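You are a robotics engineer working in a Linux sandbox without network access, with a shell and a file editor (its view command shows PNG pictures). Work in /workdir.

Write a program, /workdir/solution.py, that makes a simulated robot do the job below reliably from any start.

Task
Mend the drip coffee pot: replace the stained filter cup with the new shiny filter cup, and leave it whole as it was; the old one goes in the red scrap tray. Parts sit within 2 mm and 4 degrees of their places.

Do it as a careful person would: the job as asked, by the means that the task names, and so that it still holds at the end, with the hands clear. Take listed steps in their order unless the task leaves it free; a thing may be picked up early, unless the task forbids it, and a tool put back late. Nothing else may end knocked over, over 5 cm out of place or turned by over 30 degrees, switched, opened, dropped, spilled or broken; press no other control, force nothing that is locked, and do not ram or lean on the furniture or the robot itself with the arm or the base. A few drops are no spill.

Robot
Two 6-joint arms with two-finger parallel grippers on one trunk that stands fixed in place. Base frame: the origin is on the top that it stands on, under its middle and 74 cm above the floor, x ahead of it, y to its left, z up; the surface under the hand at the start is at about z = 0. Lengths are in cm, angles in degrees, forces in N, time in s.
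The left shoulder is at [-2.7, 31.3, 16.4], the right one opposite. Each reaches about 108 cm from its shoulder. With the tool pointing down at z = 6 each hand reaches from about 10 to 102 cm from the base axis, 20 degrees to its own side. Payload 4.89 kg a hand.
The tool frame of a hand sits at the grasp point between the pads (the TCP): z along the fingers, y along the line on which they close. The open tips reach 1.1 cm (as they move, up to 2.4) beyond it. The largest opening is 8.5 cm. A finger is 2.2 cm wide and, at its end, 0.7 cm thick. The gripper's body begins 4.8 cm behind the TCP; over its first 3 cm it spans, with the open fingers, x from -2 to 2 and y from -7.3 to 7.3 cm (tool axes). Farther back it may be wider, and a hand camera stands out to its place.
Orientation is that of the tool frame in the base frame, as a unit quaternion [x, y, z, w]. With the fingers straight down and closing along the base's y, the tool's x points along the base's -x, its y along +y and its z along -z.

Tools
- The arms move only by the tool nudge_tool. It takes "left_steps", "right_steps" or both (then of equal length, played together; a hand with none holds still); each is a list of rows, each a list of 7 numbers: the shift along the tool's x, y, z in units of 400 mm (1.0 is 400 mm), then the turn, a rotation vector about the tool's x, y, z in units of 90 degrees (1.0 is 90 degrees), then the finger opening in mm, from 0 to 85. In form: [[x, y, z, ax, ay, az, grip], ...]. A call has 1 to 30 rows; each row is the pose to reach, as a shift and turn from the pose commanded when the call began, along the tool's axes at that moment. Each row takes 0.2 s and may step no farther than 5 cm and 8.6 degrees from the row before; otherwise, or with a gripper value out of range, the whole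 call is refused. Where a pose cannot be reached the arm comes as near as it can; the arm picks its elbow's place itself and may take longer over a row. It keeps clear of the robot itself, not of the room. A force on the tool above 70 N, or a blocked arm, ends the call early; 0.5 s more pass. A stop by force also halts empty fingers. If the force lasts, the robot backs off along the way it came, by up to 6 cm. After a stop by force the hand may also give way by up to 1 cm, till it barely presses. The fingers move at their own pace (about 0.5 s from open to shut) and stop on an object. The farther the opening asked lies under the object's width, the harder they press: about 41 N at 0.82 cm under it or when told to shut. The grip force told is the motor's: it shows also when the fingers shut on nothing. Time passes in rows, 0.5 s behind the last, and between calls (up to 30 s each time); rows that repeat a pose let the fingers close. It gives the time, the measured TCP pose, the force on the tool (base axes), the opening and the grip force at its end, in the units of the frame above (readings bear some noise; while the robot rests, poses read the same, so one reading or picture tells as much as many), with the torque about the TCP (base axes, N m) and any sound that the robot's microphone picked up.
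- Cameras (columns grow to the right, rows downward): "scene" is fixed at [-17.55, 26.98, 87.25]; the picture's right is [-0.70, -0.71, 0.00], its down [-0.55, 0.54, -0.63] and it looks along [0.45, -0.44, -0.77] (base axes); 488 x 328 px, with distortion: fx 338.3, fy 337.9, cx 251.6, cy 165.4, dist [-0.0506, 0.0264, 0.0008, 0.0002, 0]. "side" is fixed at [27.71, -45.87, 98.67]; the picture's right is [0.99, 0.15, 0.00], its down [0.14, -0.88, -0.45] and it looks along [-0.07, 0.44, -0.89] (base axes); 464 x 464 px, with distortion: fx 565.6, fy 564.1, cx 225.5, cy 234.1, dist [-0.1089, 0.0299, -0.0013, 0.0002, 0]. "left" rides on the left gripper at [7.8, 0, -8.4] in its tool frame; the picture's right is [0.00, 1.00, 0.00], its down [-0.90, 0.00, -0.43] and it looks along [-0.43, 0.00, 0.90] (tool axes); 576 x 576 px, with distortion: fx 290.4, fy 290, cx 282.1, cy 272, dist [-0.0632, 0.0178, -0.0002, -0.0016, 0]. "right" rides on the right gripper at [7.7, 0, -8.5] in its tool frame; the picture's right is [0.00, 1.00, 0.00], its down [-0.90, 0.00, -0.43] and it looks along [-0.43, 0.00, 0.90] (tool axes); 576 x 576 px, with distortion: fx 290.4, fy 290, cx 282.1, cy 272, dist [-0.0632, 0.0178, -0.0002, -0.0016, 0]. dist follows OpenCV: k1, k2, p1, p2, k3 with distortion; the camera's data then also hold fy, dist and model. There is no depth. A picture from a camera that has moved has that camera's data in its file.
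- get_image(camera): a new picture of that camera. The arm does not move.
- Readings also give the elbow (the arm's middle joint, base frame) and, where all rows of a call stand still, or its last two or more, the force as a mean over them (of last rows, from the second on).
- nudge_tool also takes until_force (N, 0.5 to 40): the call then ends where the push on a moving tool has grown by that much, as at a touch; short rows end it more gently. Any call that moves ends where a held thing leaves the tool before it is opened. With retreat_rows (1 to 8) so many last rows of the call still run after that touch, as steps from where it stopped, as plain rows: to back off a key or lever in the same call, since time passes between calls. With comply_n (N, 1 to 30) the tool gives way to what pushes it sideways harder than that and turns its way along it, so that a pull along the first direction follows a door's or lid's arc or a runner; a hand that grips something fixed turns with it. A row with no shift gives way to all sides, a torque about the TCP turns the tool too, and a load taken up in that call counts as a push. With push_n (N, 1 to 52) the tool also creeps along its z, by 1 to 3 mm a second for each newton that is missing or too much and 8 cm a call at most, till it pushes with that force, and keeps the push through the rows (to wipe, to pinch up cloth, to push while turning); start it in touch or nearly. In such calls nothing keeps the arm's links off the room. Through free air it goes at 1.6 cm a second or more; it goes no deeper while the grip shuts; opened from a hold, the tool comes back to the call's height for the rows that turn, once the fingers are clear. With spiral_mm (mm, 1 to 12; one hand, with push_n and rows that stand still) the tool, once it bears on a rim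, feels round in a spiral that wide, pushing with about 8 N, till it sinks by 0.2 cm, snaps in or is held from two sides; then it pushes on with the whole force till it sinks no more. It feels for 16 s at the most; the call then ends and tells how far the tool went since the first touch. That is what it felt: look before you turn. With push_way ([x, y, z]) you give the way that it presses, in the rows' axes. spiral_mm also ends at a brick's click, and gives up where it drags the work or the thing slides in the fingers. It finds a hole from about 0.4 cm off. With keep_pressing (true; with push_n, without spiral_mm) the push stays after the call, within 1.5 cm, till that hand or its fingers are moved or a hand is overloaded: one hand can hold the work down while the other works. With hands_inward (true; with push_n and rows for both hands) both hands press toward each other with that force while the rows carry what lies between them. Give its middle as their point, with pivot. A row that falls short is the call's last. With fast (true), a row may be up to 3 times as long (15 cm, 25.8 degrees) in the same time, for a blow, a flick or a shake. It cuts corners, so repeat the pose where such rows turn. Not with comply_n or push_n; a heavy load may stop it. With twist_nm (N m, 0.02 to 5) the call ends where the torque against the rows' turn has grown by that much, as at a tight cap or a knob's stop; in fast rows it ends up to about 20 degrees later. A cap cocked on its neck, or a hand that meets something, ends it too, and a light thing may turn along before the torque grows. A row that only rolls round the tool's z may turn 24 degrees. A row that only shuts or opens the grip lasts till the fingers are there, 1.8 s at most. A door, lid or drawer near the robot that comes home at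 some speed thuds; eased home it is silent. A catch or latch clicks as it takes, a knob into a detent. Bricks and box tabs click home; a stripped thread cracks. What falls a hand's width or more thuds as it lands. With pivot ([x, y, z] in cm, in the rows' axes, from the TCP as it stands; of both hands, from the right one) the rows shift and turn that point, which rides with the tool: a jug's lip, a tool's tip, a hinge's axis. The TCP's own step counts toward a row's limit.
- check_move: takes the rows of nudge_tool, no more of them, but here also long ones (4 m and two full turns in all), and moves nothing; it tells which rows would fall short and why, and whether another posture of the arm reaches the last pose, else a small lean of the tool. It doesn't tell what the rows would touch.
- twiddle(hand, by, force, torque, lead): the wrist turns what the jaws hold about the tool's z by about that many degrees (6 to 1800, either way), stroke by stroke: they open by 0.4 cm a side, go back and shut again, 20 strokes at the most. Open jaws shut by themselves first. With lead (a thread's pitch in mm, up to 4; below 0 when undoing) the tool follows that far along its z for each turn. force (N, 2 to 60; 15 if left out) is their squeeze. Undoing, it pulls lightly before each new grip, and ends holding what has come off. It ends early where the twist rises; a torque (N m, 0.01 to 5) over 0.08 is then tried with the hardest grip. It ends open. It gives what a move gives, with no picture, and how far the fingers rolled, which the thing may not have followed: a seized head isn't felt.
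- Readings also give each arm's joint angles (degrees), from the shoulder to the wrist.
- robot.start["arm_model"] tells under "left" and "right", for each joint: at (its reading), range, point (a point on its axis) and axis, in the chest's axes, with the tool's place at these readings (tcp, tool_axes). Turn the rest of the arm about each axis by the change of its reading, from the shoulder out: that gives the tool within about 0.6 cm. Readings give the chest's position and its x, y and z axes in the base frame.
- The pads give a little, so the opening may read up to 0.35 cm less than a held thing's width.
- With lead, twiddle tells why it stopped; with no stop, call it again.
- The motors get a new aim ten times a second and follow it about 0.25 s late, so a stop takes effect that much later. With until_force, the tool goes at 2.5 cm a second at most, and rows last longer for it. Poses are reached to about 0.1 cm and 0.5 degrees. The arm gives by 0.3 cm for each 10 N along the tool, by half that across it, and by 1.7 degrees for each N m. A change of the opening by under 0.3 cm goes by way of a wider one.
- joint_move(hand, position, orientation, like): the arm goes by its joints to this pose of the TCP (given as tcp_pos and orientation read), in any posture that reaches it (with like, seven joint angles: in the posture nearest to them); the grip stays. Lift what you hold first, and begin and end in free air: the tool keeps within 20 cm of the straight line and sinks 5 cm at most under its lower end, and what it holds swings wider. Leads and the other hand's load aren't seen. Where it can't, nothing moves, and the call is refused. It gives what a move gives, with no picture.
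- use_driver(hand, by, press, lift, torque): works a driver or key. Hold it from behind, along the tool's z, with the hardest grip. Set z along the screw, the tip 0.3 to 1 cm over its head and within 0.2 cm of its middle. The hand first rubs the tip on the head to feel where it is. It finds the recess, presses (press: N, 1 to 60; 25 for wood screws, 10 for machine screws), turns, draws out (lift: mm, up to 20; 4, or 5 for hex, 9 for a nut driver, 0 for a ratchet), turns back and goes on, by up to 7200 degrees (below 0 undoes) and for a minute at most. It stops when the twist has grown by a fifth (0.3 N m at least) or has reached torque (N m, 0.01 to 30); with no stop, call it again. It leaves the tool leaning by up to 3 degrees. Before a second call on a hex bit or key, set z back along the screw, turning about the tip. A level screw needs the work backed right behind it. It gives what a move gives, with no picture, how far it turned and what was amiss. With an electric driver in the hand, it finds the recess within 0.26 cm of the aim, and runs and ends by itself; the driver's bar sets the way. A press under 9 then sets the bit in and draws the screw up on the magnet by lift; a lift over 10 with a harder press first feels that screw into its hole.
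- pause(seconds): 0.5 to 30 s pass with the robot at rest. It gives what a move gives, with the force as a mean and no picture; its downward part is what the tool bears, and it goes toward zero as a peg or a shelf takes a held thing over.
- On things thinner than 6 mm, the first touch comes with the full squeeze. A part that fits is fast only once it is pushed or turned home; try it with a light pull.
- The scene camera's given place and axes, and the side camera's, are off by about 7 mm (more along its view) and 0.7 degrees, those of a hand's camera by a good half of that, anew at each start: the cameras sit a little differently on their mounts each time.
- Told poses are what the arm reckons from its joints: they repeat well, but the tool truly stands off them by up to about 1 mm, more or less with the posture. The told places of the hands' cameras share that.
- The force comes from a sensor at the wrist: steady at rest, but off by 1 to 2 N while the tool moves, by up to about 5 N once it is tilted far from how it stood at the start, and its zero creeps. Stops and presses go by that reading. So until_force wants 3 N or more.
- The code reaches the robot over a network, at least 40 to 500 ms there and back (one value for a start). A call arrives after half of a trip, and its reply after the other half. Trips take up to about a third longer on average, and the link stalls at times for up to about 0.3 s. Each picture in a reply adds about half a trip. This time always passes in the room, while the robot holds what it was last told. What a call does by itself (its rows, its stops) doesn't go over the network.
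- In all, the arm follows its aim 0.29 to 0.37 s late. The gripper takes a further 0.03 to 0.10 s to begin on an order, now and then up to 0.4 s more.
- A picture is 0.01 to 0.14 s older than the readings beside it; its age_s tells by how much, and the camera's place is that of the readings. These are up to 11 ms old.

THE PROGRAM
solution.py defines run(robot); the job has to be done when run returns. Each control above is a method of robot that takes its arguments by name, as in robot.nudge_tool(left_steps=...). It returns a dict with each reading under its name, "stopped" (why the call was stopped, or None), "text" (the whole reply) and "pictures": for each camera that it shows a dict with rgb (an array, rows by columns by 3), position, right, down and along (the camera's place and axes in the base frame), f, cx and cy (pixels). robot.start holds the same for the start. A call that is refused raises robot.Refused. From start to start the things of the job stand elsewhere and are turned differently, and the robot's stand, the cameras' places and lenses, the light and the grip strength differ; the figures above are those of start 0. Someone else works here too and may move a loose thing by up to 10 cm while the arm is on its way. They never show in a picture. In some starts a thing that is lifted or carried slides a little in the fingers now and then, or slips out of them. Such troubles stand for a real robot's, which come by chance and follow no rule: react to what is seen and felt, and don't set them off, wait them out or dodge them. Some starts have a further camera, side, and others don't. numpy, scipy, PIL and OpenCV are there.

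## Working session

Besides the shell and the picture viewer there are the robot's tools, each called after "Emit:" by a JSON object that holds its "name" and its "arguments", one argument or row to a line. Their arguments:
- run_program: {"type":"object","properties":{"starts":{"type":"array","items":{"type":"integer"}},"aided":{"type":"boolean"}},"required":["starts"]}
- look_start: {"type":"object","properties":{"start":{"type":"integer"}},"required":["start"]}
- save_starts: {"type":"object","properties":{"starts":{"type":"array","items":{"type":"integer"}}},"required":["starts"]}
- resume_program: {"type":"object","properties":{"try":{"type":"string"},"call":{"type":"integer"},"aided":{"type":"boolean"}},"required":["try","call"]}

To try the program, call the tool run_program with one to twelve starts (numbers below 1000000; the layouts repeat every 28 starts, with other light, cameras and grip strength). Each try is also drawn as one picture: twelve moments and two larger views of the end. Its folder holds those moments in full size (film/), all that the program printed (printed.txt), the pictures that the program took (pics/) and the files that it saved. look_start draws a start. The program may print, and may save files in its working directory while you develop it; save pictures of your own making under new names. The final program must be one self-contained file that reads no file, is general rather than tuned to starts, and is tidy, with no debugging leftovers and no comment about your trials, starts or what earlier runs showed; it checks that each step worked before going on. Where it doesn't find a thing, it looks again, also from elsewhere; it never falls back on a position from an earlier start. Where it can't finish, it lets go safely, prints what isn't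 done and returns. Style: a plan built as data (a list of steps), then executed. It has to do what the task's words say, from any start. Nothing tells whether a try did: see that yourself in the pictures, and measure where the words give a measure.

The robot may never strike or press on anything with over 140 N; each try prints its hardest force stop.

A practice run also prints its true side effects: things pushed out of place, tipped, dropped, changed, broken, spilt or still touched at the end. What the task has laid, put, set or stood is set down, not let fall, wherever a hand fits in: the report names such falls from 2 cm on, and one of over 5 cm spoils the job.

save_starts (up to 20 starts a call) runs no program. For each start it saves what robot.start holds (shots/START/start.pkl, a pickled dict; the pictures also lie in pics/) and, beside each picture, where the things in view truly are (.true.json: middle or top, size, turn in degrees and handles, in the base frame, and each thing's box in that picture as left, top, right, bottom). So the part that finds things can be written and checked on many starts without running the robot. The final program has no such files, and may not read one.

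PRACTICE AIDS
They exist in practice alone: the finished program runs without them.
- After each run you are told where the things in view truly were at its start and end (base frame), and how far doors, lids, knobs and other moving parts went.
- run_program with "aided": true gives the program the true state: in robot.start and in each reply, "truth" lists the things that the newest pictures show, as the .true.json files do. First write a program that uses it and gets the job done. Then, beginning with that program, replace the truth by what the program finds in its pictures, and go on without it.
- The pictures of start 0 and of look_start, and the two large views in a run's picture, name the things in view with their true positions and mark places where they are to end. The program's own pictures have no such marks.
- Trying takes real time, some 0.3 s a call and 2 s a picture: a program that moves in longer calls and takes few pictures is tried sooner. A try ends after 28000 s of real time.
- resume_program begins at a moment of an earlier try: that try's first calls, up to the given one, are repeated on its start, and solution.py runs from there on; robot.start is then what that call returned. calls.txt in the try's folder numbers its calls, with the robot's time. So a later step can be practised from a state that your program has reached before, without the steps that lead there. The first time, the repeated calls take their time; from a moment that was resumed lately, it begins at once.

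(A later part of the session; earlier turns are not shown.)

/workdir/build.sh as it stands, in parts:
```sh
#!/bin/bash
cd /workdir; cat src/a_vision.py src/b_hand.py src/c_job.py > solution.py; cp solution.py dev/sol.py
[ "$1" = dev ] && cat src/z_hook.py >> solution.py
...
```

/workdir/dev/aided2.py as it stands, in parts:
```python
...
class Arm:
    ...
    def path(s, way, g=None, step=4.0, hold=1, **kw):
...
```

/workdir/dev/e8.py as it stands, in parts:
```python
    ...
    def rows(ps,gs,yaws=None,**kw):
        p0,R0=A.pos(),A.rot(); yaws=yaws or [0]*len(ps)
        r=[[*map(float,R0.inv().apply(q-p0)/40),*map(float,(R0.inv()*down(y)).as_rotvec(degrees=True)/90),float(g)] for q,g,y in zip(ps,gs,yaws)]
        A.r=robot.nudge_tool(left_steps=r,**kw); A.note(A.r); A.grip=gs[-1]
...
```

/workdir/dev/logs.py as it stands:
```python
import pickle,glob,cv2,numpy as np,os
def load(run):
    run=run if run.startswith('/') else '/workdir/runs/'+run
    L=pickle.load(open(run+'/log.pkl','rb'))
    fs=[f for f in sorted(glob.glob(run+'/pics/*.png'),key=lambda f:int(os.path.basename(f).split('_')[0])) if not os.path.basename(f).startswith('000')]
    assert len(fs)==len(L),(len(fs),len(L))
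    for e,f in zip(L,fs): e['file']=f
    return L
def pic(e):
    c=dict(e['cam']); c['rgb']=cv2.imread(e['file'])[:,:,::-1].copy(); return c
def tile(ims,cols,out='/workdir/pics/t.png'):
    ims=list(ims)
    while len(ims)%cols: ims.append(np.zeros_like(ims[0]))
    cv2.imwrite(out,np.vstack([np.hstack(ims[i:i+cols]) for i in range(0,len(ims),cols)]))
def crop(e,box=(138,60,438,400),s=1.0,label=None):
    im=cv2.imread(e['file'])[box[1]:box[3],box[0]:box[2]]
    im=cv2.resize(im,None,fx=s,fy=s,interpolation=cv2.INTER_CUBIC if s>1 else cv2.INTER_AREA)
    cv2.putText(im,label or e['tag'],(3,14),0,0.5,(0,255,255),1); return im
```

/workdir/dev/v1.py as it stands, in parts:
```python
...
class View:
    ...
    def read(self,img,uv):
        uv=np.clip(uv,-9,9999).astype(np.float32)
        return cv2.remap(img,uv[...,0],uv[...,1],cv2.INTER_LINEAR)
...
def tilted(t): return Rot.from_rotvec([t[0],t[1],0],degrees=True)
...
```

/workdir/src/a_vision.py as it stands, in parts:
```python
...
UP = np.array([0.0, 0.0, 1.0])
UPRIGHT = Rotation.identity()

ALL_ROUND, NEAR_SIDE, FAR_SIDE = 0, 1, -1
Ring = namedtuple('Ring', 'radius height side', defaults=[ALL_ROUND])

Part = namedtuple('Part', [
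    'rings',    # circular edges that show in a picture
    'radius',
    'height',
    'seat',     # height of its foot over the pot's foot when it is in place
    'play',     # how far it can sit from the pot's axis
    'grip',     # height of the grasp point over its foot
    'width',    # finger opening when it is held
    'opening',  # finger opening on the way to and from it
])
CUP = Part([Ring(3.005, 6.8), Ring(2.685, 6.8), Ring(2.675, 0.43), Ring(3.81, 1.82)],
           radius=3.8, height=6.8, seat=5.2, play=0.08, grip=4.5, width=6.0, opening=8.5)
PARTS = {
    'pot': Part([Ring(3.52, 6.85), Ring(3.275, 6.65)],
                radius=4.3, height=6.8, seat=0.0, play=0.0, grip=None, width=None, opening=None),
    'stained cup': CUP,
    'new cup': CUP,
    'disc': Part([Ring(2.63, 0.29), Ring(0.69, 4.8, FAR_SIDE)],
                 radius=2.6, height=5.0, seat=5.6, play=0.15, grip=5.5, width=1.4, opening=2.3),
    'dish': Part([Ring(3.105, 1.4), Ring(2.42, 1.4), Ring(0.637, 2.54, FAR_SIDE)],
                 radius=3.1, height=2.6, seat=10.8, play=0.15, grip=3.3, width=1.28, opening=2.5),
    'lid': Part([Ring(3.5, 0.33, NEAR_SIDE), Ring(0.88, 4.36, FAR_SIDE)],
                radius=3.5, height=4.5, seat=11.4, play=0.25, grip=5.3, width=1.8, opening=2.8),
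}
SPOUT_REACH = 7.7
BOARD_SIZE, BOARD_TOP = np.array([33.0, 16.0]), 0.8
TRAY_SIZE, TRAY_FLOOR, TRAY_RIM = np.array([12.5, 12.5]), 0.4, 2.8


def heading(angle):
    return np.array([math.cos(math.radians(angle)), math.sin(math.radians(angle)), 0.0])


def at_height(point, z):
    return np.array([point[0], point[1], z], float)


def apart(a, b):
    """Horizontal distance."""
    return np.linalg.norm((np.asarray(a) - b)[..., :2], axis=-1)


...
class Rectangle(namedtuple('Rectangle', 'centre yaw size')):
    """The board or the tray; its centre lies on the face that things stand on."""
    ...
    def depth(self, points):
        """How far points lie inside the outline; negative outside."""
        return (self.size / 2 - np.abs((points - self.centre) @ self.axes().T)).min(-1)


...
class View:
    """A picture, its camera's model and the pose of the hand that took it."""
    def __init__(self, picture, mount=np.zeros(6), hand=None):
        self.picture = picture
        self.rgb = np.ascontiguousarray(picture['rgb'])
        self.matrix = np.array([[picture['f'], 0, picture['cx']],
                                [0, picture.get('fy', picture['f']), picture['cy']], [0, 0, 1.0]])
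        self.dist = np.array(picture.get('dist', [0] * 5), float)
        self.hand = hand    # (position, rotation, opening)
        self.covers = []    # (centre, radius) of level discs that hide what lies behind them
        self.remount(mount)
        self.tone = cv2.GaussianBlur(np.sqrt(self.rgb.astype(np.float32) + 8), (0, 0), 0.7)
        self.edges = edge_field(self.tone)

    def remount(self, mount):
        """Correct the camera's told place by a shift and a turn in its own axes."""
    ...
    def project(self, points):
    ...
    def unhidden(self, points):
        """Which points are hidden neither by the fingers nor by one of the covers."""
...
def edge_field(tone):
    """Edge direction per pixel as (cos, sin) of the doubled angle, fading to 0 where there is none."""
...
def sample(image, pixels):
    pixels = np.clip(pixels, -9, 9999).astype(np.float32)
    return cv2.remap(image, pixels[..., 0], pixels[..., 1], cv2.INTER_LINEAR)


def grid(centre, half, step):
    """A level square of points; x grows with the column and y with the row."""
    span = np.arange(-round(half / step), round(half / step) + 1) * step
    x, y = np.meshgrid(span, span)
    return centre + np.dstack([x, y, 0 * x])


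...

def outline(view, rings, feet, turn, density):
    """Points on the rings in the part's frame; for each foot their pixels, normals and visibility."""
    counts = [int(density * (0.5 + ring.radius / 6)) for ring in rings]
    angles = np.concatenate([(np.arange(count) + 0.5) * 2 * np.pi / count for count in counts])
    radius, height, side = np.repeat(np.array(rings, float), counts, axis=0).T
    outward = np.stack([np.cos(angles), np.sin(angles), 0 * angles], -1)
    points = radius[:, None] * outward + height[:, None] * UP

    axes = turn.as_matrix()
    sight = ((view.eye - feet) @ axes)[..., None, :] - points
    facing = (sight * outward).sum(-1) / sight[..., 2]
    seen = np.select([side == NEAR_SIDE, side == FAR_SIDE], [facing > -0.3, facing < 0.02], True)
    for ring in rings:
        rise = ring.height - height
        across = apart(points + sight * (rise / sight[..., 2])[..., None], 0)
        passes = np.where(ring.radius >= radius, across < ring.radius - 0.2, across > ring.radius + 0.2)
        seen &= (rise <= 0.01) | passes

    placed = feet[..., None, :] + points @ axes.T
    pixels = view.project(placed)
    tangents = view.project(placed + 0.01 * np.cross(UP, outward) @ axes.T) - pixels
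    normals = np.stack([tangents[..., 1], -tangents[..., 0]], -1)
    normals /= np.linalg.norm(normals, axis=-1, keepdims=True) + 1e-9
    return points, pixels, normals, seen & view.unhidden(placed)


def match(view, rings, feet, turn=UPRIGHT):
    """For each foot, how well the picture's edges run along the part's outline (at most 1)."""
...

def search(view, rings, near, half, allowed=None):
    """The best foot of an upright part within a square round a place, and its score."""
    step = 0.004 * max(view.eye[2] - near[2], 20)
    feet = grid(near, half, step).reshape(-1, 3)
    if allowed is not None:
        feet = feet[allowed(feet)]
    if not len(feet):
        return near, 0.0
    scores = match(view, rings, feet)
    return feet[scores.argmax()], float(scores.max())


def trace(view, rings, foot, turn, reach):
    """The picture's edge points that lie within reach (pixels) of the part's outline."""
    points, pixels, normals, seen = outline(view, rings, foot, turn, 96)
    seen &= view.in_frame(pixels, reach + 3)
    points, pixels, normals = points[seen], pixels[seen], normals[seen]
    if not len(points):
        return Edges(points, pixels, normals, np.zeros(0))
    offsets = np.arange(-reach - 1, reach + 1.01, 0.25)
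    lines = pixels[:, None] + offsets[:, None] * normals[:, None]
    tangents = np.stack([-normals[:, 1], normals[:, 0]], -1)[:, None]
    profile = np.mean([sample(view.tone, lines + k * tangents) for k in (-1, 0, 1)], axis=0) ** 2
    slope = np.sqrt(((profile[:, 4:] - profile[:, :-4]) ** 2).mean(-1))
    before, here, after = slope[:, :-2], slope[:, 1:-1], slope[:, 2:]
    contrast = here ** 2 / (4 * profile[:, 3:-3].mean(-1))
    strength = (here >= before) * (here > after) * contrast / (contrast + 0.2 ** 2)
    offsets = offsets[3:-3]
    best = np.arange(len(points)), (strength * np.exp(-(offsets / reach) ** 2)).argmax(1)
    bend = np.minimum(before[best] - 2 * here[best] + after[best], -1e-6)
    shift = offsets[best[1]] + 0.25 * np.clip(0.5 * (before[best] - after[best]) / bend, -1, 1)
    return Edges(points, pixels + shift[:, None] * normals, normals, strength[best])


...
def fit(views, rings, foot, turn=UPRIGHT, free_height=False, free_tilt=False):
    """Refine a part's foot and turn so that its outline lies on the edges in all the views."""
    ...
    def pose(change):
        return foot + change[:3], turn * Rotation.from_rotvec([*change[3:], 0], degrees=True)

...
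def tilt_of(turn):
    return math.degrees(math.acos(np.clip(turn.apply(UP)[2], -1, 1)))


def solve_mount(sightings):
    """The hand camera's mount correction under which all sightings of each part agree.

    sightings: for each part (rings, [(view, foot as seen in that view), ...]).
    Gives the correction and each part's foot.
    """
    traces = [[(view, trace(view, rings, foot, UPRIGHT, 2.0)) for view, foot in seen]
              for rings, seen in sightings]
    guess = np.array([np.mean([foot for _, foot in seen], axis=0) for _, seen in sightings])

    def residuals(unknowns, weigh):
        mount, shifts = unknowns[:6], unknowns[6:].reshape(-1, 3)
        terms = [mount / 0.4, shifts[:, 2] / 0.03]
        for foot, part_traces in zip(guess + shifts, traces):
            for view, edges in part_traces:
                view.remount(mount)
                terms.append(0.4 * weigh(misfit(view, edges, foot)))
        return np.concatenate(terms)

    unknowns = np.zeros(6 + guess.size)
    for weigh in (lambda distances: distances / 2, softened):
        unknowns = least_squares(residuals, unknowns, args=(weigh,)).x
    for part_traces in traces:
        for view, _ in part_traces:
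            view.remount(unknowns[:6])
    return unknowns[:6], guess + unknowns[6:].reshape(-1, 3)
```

```bash
cd /workdir; grep -B8 "LOWER stained cup -0.4" runs/015*/trace.txt | cut -c1-230; grep -h -B1 "LOWER dish 0\.[4-9]" runs/015*4[0-57-9]/trace.txt runs/015*5?/trace.txt | cut -c1-230; python - <<'EOF'
import sys,glob; sys.path[:0]=['dev','src']
from logs import *
L=load('016_start44'); print([(i,e['tag'][-25:]) for i,e in enumerate(L)][-14:])
for t in L[-6]['truth']:
    if 'tilt' in t: print(t)
f=lambda e:cv2.imread(e['file'])[:380]
tile([f(L[i]) for i in (-6,-5,-4,-3,-2,-1,-10,-9,-8)],3)
EOF
```

```text
runs/015_start51/trace.txt-72 pick t152 [ 25.59 -11.72  13.13] err [-0.02 -0.01 -0.03] yaw 0 op 6.0 F [0.6, 0.0, -0.8]  HELD err [-0.03 -0.01  0.07] tilt 0 
runs/015_start51/trace.txt-73 pick t153 [ 25.59 -11.72  14.43] err [ 0.    0.01 -0.04] yaw -0 op 6.0 F [0.3, -0.2, -0.5]  HELD err [-0.03 -0.04  0.06] tilt 1 
runs/015_start51/trace.txt-74 put_in_tray/carry_over/travel t156 [26.72 14.24 14.43] err [-0.09  0.    0.04] yaw 0 op 6.0 F [0.4, -0.4, -0.2]  HELD err [0.03 0.07 0.04] tilt 0 
runs/015_start51/trace.txt-75 PIC 19 transfer/put_in_tray/carry_over/look
runs/015_start51/trace.txt-     fit stained cup n1 [26.66 14.19  9.52] d [ 0.03 -0.08 -0.02] tilt 0.0
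runs/015_start51/trace.txt-76 put_in_tray/set_down/lower t158 [26.69 14.32 14.47] err [ 0.05 -0.01 -0.01] yaw -0 op 6.0 F [0.6, -1.0, -0.3]  HELD err [-0.04 -0.09 -0.39] tilt 1 
runs/015_start51/trace.txt-77 put_in_tray/set_down/lower t162 [26.69 14.32  6.35] err [-0.04 -0.02  0.04] yaw -0 op 6.0 F [0.2, -0.5, -0.3]  HELD err [ 0.01 -0.11 -0.46] tilt 0 
runs/015_start51/trace.txt-78 put_in_tray/set_down/lower t165 [26.69 14.32  4.55] err [ 0.02 -0.03  0.37] yaw -0 op 6.0 F [0.6, -0.2, 0.5] stopped in row 13 (left hand): HELD err [ 0.04 -0.06 -0.43] tilt 0 
runs/015_start51/trace.txt:  LOWER stained cup -0.43 hang [-0.03 -0.08  4.95]
137 put_on_pot/insert/lower t265 [38.58 -3.43 14.15] err [ 0.02 -0.07  1.62] yaw 0 op 1.29 F [-0.3, 0.3, 0.0] stopped in row 9 (right hand): HELD err [ 0.06 -0.09  0.02] tilt 1 
  LOWER dish 0.82 hang [-0.06  0.01  3.35]
--
138 put_on_pot/insert/lower t281 [ 15.78 -11.52  14.09] err [0.01 0.03 1.7 ] yaw 0 op 1.28 F [-1.2, 0.0, 0.7] stopped in row 8 (left hand):  HELD err [0.01 0.06 0.  ] tilt 0 
  LOWER dish 0.90 hang [0.09 0.07 3.29]
--
146 put_on_pot/insert/lower t293 [ 15.7  -11.51  14.09] err [0.01 0.01 1.64] yaw 0 op 1.28 F [-0.1, 0.1, 0.7] stopped in row 8 (left hand):  HELD err [0.09 0.07 0.04] tilt 1 
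  LOWER dish 0.84 hang [0.01 0.06 3.29]
[(16, 'sight/look_down_on/look'), (17, 'views_round/look'), (18, 'views_round/look'), (19, 'views_round/look'), (20, 'look'), (21, 'look'), (22, 'look'), (23, 'sight/look_down_on/look'), (24, 'views_round/look'), (25, 'views_round/look'), (26, 'views_round/look'), (27, 'look'), (28, 'look'), (29, 'look')]
{'name': 'drip pot', 'centre': [39.3, -3.4, 4.2], 'size': [15.4, 8.6, 6.8], 'yaw': 91.0, 'tilt': 0, 'foot_top_z': [0.8, 7.6]}
{'name': 'shiny filter cup', 'centre': [28.1, -15.8, 3.5], 'size': [7.6, 7.6, 6.8], 'yaw': 4.0, 'tilt': 99, 'foot_top_z': [-2.3, 9.4]}
{'name': 'coffee press disc', 'centre': [44.2, -13.5, 2.4], 'size': [5.2, 5.2, 5.0], 'yaw': 0.0, 'tilt': 113, 'foot_top_z': [-1.1, 5.9]}
{'name': 'water spreader dish', 'centre': [36.9, -32.9, 1.7], 'size': [6.2, 6.2, 2.6], 'yaw': 90.0, 'tilt': 0, 'foot_top_z': [0.4, 3.0]}
{'name': 'drip pot lid', 'centre': [55.7, -3.5, 2.3], 'size': [7.0, 7.0, 4.5], 'yaw': 90.0, 'tilt': 0, 'foot_top_z': [0.0, 4.5]}
{'name': 'stained filter cup', 'centre': [39.3, -3.5, 9.4], 'size': [7.6, 7.6, 6.8], 'yaw': 90.0, 'tilt': 0, 'foot_top_z': [6.0, 12.8]}
{'name': 'coffee board', 'centre': [39.3, -3.5, 0.4], 'size': [33.0, 16.0, 0.8], 'yaw': 90.0, 'tilt': 0, 'foot_top_z': [0.0, 0.8]}
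{'name': 'drip coffee pot leaflet', 'centre': [16.0, 1.4, 13.3], 'size': [42.0, 19.3, 26.5], 'yaw': 88.0, 'tilt': 0, 'foot_top_z': [0.0, 26.5]}
```

View /workdir/pics/t.png

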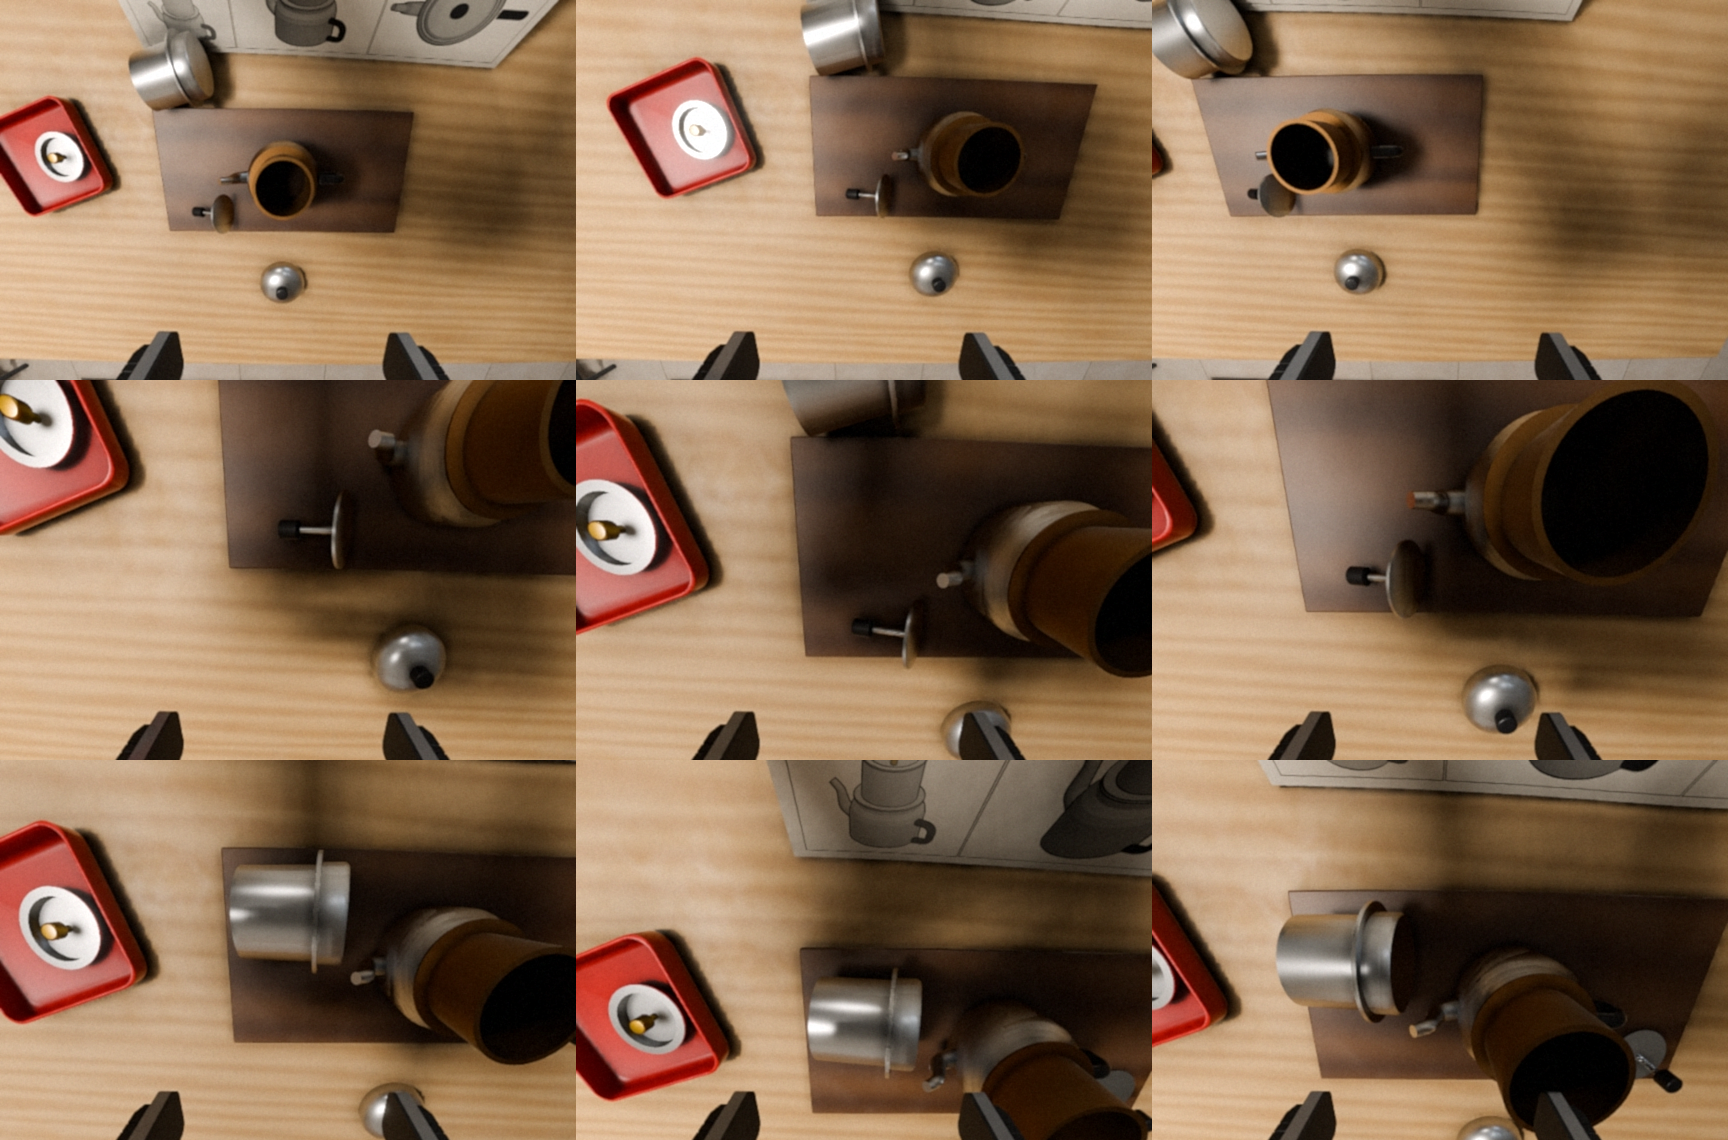

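```bash
cd /workdir; cat > dev/t2.py <<'EOF'
import sys,glob,os; sys.path[:0]=['dev','src']
from a_vision import *; from logs import *
np.set_printoptions(precision=3,suppress=True,linewidth=200)
N={'lid':'drip pot lid','dish':'water spreader dish','disc':'coffee press disc','stained cup':'stained filter cup','new cup':'shiny filter cup','pot':'drip pot'}
H={}; ims=[]
for r in sorted(glob.glob('runs/015*')):
    L=load(os.path.basename(r)); prev=None; rows=[]
    for i,e in enumerate(L):
        if not e['tag'].endswith('carry_over/look'): continue
        k=e['held']; t={t['name']:t for t in e['truth']}.get(N[k])
        if t is None: continue
        first=e['hang'][1]==0
        R=Rotation.from_quat(e['q']); v=View(pic(e),e['mount'],(e['p'],R,e['opening'])); rings=PARTS[k].rings
        f0=e['p']+R.apply(e['hang']); tr=np.r_[t['centre'][:2],t['centre'][2]-PARTS[k].height/2]
        feet=f0+np.arange(-1.6,0.5,0.06)[:,None]*UP; sc=match(v,rings,feet)
        a,_=fit([v],rings,feet[sc.argmax()],free_height=True); b,_=fit([v],rings,f0); c,tu=fit([v],rings,f0,free_height=True,free_tilt=True)
        if first and t['tilt']<2: H.setdefault(k,[]).append(np.r_[f0-tr,a-tr,(b-tr)[:2],(b-f0)[:2],sc.max(),match(v,rings,f0[None])[0],tilt_of(tu)]); rows.append((b-f0)[1])
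        if t['tilt']>2 or abs(a[2]-tr[2])>0.25 or abs(f0[2]-tr[2])>0.3: print(r[-2:],i,k,'true tilt',t['tilt'],'fit tilt %.1f'%tilt_of(tu),'dz fit %.2f prior %.2f'%(a[2]-tr[2],f0[2]-tr[2]),'sc %.2f %.2f'%(sc.max(),match(v,rings,f0[None])[0])); ims.append(crop(e,(178,200,398,420),1.4,r[-2:]+' %d'%i))
    print(r[-2:],'y',np.array(rows).round(2))
print('prior xyz | free xyz | fixed xy | fixed-prior xy | best, at prior | tilt')
for k,h in H.items(): h=np.array(h); print(k,len(h),'\n mean',h.mean(0),'\n sd  ',h.std(0),'max tilt',h[:,-1].max())
tile(ims[:18],6)
EOF
python dev/t2.py
```

```text
40 y [0.05]
41 y [-0.02 -0.04 -0.04 -0.01  0.03 -0.08 -0.03 -0.03]
42 9 lid true tilt 0 fit tilt 6.2 dz fit 0.03 prior -0.31 sc 0.67 0.30
42 y [0.07 0.09 0.07 0.07 0.07 0.12 0.02 0.07]
43 y [-0.02 -0.03 -0.08 -0.03  0.02 -0.01 -0.04 -0.04]
44 y [-0.04 -0.06 -0.02 -0.01 -0.08 -0.03 -0.04  0.  ]
45 y [-0.01  0.    0.    0.01 -0.01 -0.    0.01 -0.03]
46 38 dish true tilt 10 fit tilt 6.4 dz fit -0.20 prior -0.06 sc 0.72 0.41
46 40 dish true tilt 11 fit tilt 4.6 dz fit -0.17 prior -0.01 sc 0.59 0.58
46 42 dish true tilt 11 fit tilt 1.7 dz fit -0.26 prior -0.08 sc 0.62 0.62
46 44 dish true tilt 11 fit tilt 3.5 dz fit -0.18 prior 0.01 sc 0.66 0.64
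46 45 dish true tilt 11 fit tilt 3.2 dz fit -0.22 prior -0.05 sc 0.77 0.78
46 y [0.02 0.04 0.07 0.05 0.03 0.05 0.03 0.04 0.02]
47 9 lid true tilt 0 fit tilt 5.9 dz fit -0.03 prior -0.31 sc 0.69 0.43
47 y [-0.08 -0.04 -0.04 -0.04 -0.   -0.09 -0.03 -0.03]
48 y [0.03]
49 9 lid true tilt 0 fit tilt 6.4 dz fit 0.02 prior -0.31 sc 0.62 0.28
49 y [0.07 0.08 0.06 0.03 0.08 0.05 0.06 0.04]
50 y [0.09 0.08 0.07 0.04 0.1  0.1  0.07 0.1 ]
51 19 stained cup true tilt 0 fit tilt 1.0 dz fit -0.48 prior -0.06 sc 0.44 0.42
51 y [-0.08 -0.07 -0.09 -0.12 -0.05 -0.07 -0.1  -0.07]
prior xyz | free xyz | fixed xy | fixed-prior xy | best, at prior | tilt
lid 22 
 mean [-0.01   0.01  -0.154 -0.043  0.021  0.067  0.028  0.015  0.038  0.005  0.699  0.585  3.536] 
 sd   [0.059 0.034 0.141 0.063 0.057 0.064 0.065 0.057 0.068 0.053 0.092 0.14  1.958] max tilt 7.9789257808215375
dish 21 
 mean [-0.005 -0.004 -0.011 -0.014 -0.005  0.016  0.002 -0.004  0.007  0.001  0.706  0.677  1.018] 
 sd   [0.054 0.039 0.028 0.051 0.06  0.045 0.045 0.058 0.038 0.054 0.07  0.087 0.556] max tilt 2.279697415305189
disc 20 
 mean [-0.002 -0.    -0.013 -0.026 -0.001  0.103  0.027  0.002  0.029  0.002  0.695  0.665  1.939] 
 sd   [0.069 0.047 0.035 0.072 0.073 0.053 0.058 0.073 0.045 0.066 0.111 0.13  0.774] max tilt 3.3606234348001247
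stained cup 10 
 mean [ 0.026  0.021 -0.012  0.027  0.024 -0.034  0.038  0.02   0.012 -0.001  0.696  0.676  0.411] 
 sd   [0.051 0.039 0.042 0.053 0.055 0.155 0.058 0.058 0.023 0.052 0.108 0.107 0.274] max tilt 1.0235401910079214
new cup 10 
 mean [-0.026  0.001  0.021  0.026  0.02   0.02   0.025  0.019  0.051  0.018  0.552  0.435  0.365] 
 sd   [0.056 0.041 0.023 0.044 0.083 0.034 0.037 0.083 0.065 0.053 0.084 0.146 0.172] max tilt 0.6149982282110725
```

View /workdir/pics/t.png

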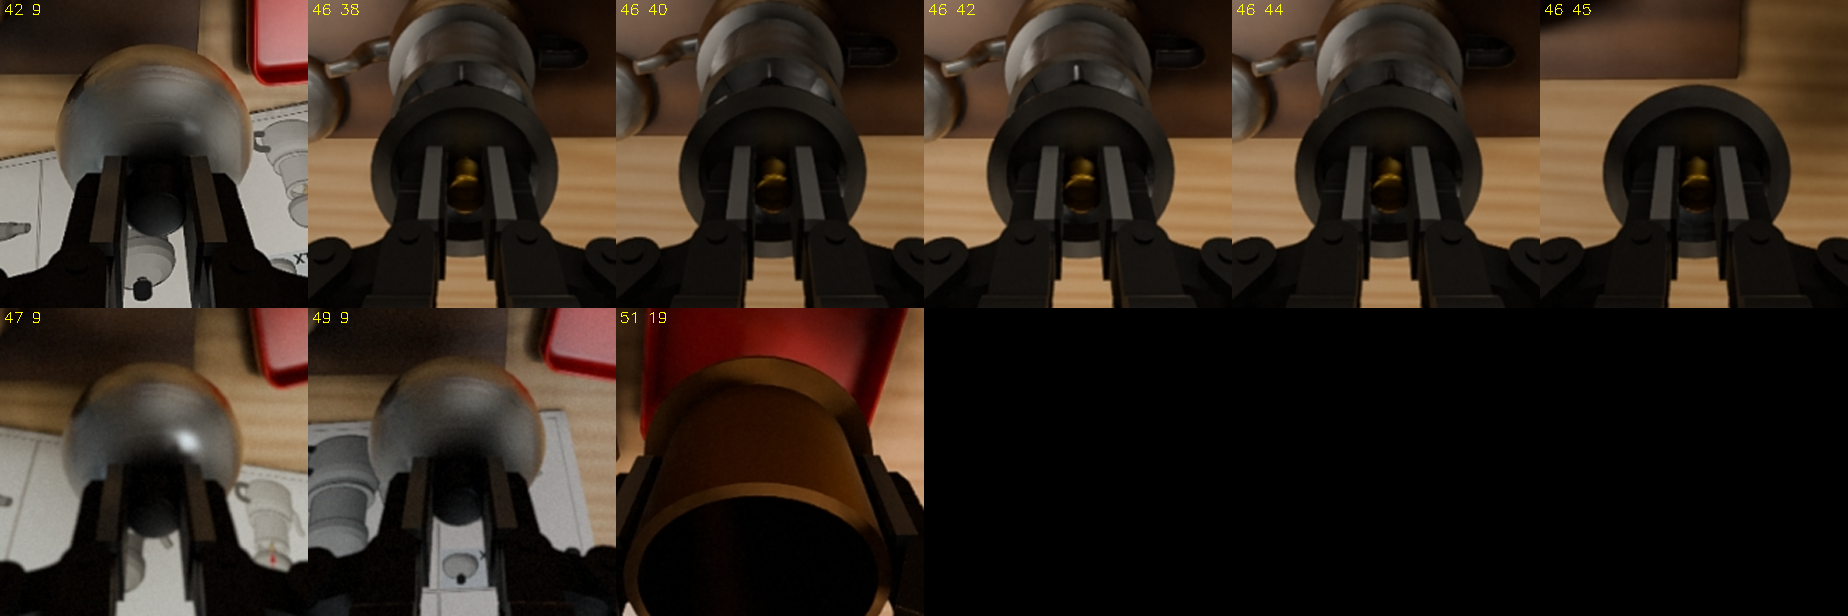

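```bash
cd /workdir; cp -r src src_v1; python - <<'EOF'
p='src/a_vision.py'; s=open(p).read()
def rep(a,b):
    global s
    assert s.count(a)==1,(s.count(a),a); s=s.replace(a,b)
a=s.index("ALL_ROUND, NEAR"); b=s.index("SPOUT_REACH")
s=s[:a]+'''ALL_ROUND, NEAR_SIDE, FAR_SIDE = 0, 1, -1
Ring = namedtuple('Ring', 'radius height side', defaults=[ALL_ROUND])
Band = namedtuple('Band', 'inner outer bottom top')


def circles(radii, heights, density):
    """Points round some circles about the z axis, their outward directions and their circle's index."""
    counts = [int(density * (0.5 + radius / 6)) for radius in radii]
    angles = np.concatenate([(np.arange(count) + 0.5) * 2 * np.pi / count for count in counts])
    index = np.repeat(np.arange(len(counts)), counts)
    outward = np.stack([np.cos(angles), np.sin(angles), 0 * angles], -1)
    return np.array(radii)[index, None] * outward + np.array(heights)[index, None] * UP, outward, index


class Rings(list):
    """A part seen from above: the circular edges that show clearly."""

    def edges(self, eyes, density):
        """Edge points, their directions and whether each eye sees them, all in the part's frame."""
        radii, heights, sides = np.array(self, float).T
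        points, outward, index = circles(radii, heights, density)
        sight = eyes[:, None] - points
        facing = (sight * outward).sum(-1) / sight[..., 2]
        side = sides[index]
        seen = np.select([side == NEAR_SIDE, side == FAR_SIDE], [facing > -0.3, facing < 0.02], True)
        for ring in self:
            rise = ring.height - heights[index]
            across = apart(points + sight * (rise / sight[..., 2])[..., None], 0) - ring.radius
            seen &= (rise <= 0.01) | np.where(ring.radius >= radii[index], across < -0.2, across > 0.2)
        return np.broadcast_to(points, sight.shape), np.cross(UP, outward), seen


class Body(list):
    """A part seen from any side: tubes and discs round one axis."""

    def edges(self, eyes, density):
        """Edge points, their directions and whether each eye sees them, all in the part's frame."""
        tall = [band for band in self if band.top - band.bottom > 0.5]
        rims = [(band.outer, (band.bottom + band.top) / 2) for band in self if band not in tall]
        rims += [(band.outer, end) for band in tall if band.outer > 0.5 for end in (band.bottom, band.top)]
        on_rims, outward, _ = circles(*zip(*rims), density)
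        radii, heights = np.array([(side * band.outer, height) for band in tall for side in (-1, 1)
                                   for height in np.arange(band.bottom + 0.2, band.top, 12 / density)]).T
        sideways = np.cross(UP, eyes) / apart(eyes, 0)[:, None]
        on_flanks = sideways[:, None] * radii[:, None] + heights[:, None] * UP
        points = np.hstack([np.broadcast_to(on_rims, (len(eyes), *on_rims.shape)), on_flanks])
        directions = np.vstack([np.cross(UP, outward), np.tile(UP, (len(radii), 1))])

        (x, y, z), (dx, dy, dz) = np.moveaxis(points, -1, 0), np.moveaxis(eyes[:, None] - points, -1, 0)
        nearest = -(x * dx + y * dy) / (dx * dx + dy * dy + 1e-9)
        seen = np.ones(x.shape, bool)
        for band in self:
            ends = [np.maximum((end - z) / (dz + 1e-9), 0) for end in (band.bottom + 0.05, band.top - 0.05)]
            at = np.clip(nearest, np.minimum(*ends), np.maximum(*ends))
            seen &= (ends[0] == ends[1]) | (np.hypot(x + at * dx, y + at * dy) > band.outer - 0.05)
        return points, directions, seen

    def drop(self, turn):
        """How far the part reaches below its foot when it is turned so."""
        upward = turn.apply(UP)[2]
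        return max(band.outer * math.sqrt(max(0, 1 - upward ** 2)) - end * upward
                   for band in self for end in (band.bottom, band.top))


Part = namedtuple('Part', [
    'rings', 'body', 'radius', 'height',
    'seat',     # height of its foot over the pot's foot when it is in place
    'play',     # how far it can sit from the pot's axis
    'grip',     # height of the grasp point over its foot
    'width',    # finger opening when it is held
    'opening',  # finger opening on the way to and from it
    'rests',    # tilts at which it can lie when it has tipped over
    'waist',    # height over its foot at which it is gripped across when it has tipped over
], defaults=[0, 0, None, None, None, (), None])

CUP = Part(Rings([Ring(3.005, 6.8), Ring(2.685, 6.8), Ring(2.675, 0.43), Ring(3.81, 1.82)]),
           Body([Band(0, 3.1, 0, 1.55), Band(0, 3.8, 1.55, 1.82), Band(0, 3.0, 1.82, 6.8)]),
           radius=3.8, height=6.8, seat=5.2, play=0.08,
           grip=4.5, width=6.0, opening=8.5, rests=(99, 180), waist=4.3)
PARTS = {
    'pot': Part(Rings([Ring(3.52, 6.85), Ring(3.275, 6.65)]), Body([Band(0, 4.3, 0, 6.8)]),
                radius=4.3, height=6.8),
    'stained cup': CUP,
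    'new cup': CUP,
    'disc': Part(Rings([Ring(2.63, 0.29), Ring(0.69, 4.8, FAR_SIDE)]),
                 Body([Band(0, 2.63, 0, 0.3), Band(0, 0.22, 0.3, 3.7), Band(0, 0.69, 3.7, 5.0)]),
                 radius=2.6, height=5.0, seat=5.6, play=0.15,
                 grip=5.5, width=1.4, opening=2.3, rests=(113,), waist=0.15),
    'dish': Part(Rings([Ring(3.105, 1.4), Ring(2.42, 1.4), Ring(0.637, 2.54, FAR_SIDE)]),
                 Body([Band(0, 2.6, 0, 1.15), Band(0, 3.1, 1.15, 1.4), Band(0, 0.64, 1.6, 2.6)]),
                 radius=3.1, height=2.6, seat=10.8, play=0.15,
                 grip=3.3, width=1.28, opening=2.5, rests=(154,), waist=1.3),
    'lid': Part(Rings([Ring(3.5, 0.33, NEAR_SIDE), Ring(0.88, 4.36, FAR_SIDE)]),
                Body([Band(0, 3.5, 0, 0.8), Band(0, 0.9, 3.1, 4.5)]),
                radius=3.5, height=4.5, seat=11.4, play=0.25,
                grip=5.3, width=1.8, opening=2.8, rests=(130,), waist=0.4),
}
'''+s[b:]
s=s.replace("'Band', 'inner outer bottom top'","'Band', 'radius bottom top'").replace("Band(0, ","Band(").replace("band.outer","band.radius").replace("tubes and discs round","cylinders round")
a=s.index("def outline("); b=s.index("def search(")
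s=s[:a]+'''def outline(view, shape, feet, turn, density):
    """For each foot: the shape's edge points in its own frame, their pixels, normals and visibility."""
    axes = turn.as_matrix()
    points, directions, seen = shape.edges((view.eye - feet) @ axes, density)
    placed = feet[:, None] + points @ axes.T
    pixels = view.project(placed)
    tangents = view.project(placed + 0.01 * directions @ axes.T) - pixels
    normals = np.stack([tangents[..., 1], -tangents[..., 0]], -1)
    normals /= np.linalg.norm(normals, axis=-1, keepdims=True) + 1e-9
    return points, pixels, normals, seen & view.unhidden(placed)


def match(views, shape, feet, turn=UPRIGHT, coarse=False):
    """For each foot, how well the pictures' edges run along the part's outline (at most 1)."""
    scores = []
    for first in range(0, len(feet), 1000):
        total = count = 0
        for view in views:
            _, pixels, normals, seen = outline(view, shape, feet[first:first + 1000], turn, 14 if coarse else 32)
            edges = sample(view.wide_edges if coarse else view.edges, pixels)
            nx, ny = normals[..., 0], normals[..., 1]
            agreement = edges[..., 0] * (nx * nx - ny * ny) + edges[..., 1] * 2 * nx * ny
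            total, count = total + (agreement * seen).sum(-1), count + seen.sum(-1)
        scores.append(total / np.maximum(count, (6 if coarse else 12) * len(views)))
    return np.concatenate(scores)


'''+s[b:]
rep("scores = match(view, rings, feet)","scores = match([view], rings, feet)")
rep("""    points, pixels, normals, seen = outline(view, rings, foot, turn, 96)
""","""    points, pixels, normals, seen = (rows[0] for rows in outline(view, rings, foot[None], turn, 96))
""")
rep("""        self.edges = edge_field(self.tone)
""","""        self.edges = edge_field(self.tone)
        self.wide_edges = cv2.GaussianBlur(self.edges, (0, 0), 1.5)
""")
rep("def solve_mount(",'''def tilted(tilt, bearing):
    """The turn that tips the vertical over toward a bearing."""
    return Rotation.from_rotvec(tilt * heading(bearing + 90), degrees=True)


def best_poses(views, shape, options, count=6):
    """The best few of many poses, refined in all directions, as (score, foot, turn).

    options: (turn, feet) pairs.
    """
    rough = []
    for turn, feet in options:
        scores = match(views, shape, feet, turn, coarse=True)
        rough += [(scores[index], feet[index], turn) for index in np.argsort(-scores)[:10]]
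    rough.sort(key=lambda pose: -pose[0])
    picked = []
    for _, foot, turn in rough:
        if len(picked) < count and all(np.linalg.norm(foot - other) > 1.0 for other, _ in picked):
            picked.append((foot, turn))
    refined = [fit(views, shape, foot, turn, free_height=True, free_tilt=True) for foot, turn in picked]
    return [(float(match(views, shape, foot[None], turn)[0]), foot, turn) for foot, turn in refined]


def solve_mount(''')
open(p,'w').write(s)
EOF
cat > dev/t3.py <<'EOF'
import sys,glob,os,time; sys.path[:0]=['dev','src']
from a_vision import *; from logs import *
np.set_printoptions(precision=2,suppress=True,linewidth=200)
N={'lid':'drip pot lid','dish':'water spreader dish','disc':'coffee press disc','stained cup':'stained filter cup','new cup':'shiny filter cup','pot':'drip pot'}
def mk(e): return View(pic(e),e['mount'],(e['p'],Rotation.from_quat(e['q']),e['opening']))
def draw(v,shape,foot,turn,half=70,s=2.2):
    _,uv,_,seen=outline(v,shape,foot[None],turn,64); c=np.clip(uv[0].mean(0).astype(int),half,575-half)
    im=((v.rgb[c[1]-half:c[1]+half,c[0]-half:c[0]+half,::-1]/255.)**0.6*255).astype(np.uint8); im=cv2.resize(im,(300,300),interpolation=cv2.INTER_CUBIC); s=150/half
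    for a in (uv[seen]-c+half+.5)*s: cv2.circle(im,(int(a[0]),int(a[1])),1,(0,255,0),-1)
    return im
def test(run,idx,close,k):
    L=load(run); e=L[idx[0]]; V=[mk(L[i]) for i in idx]; P=PARTS[k]; board=Rectangle(*e['board']); tray=Rectangle(*e['tray'])
    T={t['name']:t for i in idx for t in L[i]['truth']}; t=T[N[k]]
    for v in V: v.covers=[(np.r_[T[N[o]]['centre'][:2],T[N[o]]['centre'][2]-PARTS[o].height/2+h],b.radius) for o in PARTS if o!=k and N[o] in T and T[N[o]]['tilt']<5 for b in PARTS[o].body for h in np.linspace(b.bottom,b.top,3)]
    g=grid(board.centre,30,0.5).reshape(-1,3); g=g[board.depth(g)>-11]; g[:,2]=np.where(board.depth(g)>0,.8,np.where(tray.depth(g)>0,.4,0))
    print(run,k,'true',t['centre'],t['tilt'],len(g)); res=[]
    fam=[(P.rings,[(UPRIGHT,g)])]
    for r in P.rests:
        turns=[tilted(r,b) for b in np.arange(0,360,15 if r<175 else 360)]
        fam.append((P.body,[(tu,g+UP*P.body.drop(tu)-at_height(tu.apply(UP*P.height/2),0)) for tu in turns]))
    for sh,op in fam:
        t0=time.time(); R=best_poses(V,sh,op); res+=[(r,sh) for r in R]
        print('  %.0fs'%(time.time()-t0),' | '.join('%.2f d%.1f t%.0f'%(s,np.linalg.norm(f+tu.apply(UP*P.height/2)-t['centre']),tilt_of(tu)) for s,f,tu in R))
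    (s,f,tu),sh=max(res,key=lambda r:r[0][0]); C=[mk(L[i]) for i in close]
    if C:
        f,tu=fit(V+C,sh,f,tu,True,True); print('  close',f+tu.apply(UP*P.height/2)-t['centre'],tilt_of(tu),[match([c],sh,f[None],tu) for c in V+C])
    return [draw(v,sh,f,tu,45) for v in V]+[draw(v,sh,f,tu,85) for v in C]
if __name__=='__main__':
    ims=test('016_start44',(17,18,19),(20,21,22),'new cup')+test('016_start44',(24,25,26),(27,28,29),'disc')+test('016_start44',(24,25,26),(),'new cup')+test('016_start44',(24,25,26),(),'lid')
    tile(ims,6)
EOF
python dev/t3.py
```

```text
016_start44 new cup true [35.8, -14.8, 4.3] 99 8225
  4s 0.28 d10.2 t2 | 0.17 d11.6 t11 | 0.32 d3.8 t2
  164s 0.69 d0.1 t98 | 0.29 d11.0 t99 | 0.32 d4.2 t98 | 0.28 d9.0 t99 | 0.27 d16.1 t102 | 0.26 d16.4 t99
  8s 0.39 d10.3 t169 | 0.30 d4.2 t179 | 0.33 d16.7 t178 | 0.25 d12.0 t165
  close [-0.   -0.13 -0.1 ] 97.2361571008963 [array([0.74]), array([0.55]), array([0.78]), array([0.53]), array([0.53]), array([0.65])]
016_start44 disc true [44.2, -13.5, 2.4] 113 8225
  2s 0.72 d14.8 t20 | 0.51 d15.7 t7 | 0.33 d16.4 t2 | 0.29 d16.0 t2 | 0.32 d2.4 t3 | 0.27 d24.1 t4
  57s 0.66 d0.1 t113 | 0.41 d14.9 t97 | 0.39 d15.0 t114 | 0.47 d10.6 t104 | 0.24 d15.8 t111 | 0.38 d0.3 t113
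  close [10.83  9.97  0.16] 18.980222202493742 [array([0.77]), array([0.75]), array([0.76]), array([0.3]), array([0.06]), array([0.41])]
016_start44 new cup true [28.1, -15.8, 3.5] 99 8225
  4s 0.44 d15.6 t5 | 0.13 d16.9 t19 | 0.11 d15.9 t16 | 0.29 d16.0 t3
  126s 0.51 d0.2 t98 | 0.30 d13.1 t99 | 0.30 d1.1 t98 | 0.30 d20.6 t101 | 0.26 d16.9 t95 | 0.24 d6.2 t101
  6s 0.31 d15.8 t174 | 0.29 d20.5 t176 | 0.32 d15.4 t174
016_start44 lid true [55.7, -3.5, 2.3] 0 8225
  1s 0.82 d0.1 t0 | 0.47 d1.5 t8
  64s 0.44 d16.3 t127 | 0.54 d1.4 t132 | 0.34 d15.4 t128 | 0.50 d17.7 t128 | 0.29 d16.1 t127 | 0.35 d1.7 t136
```

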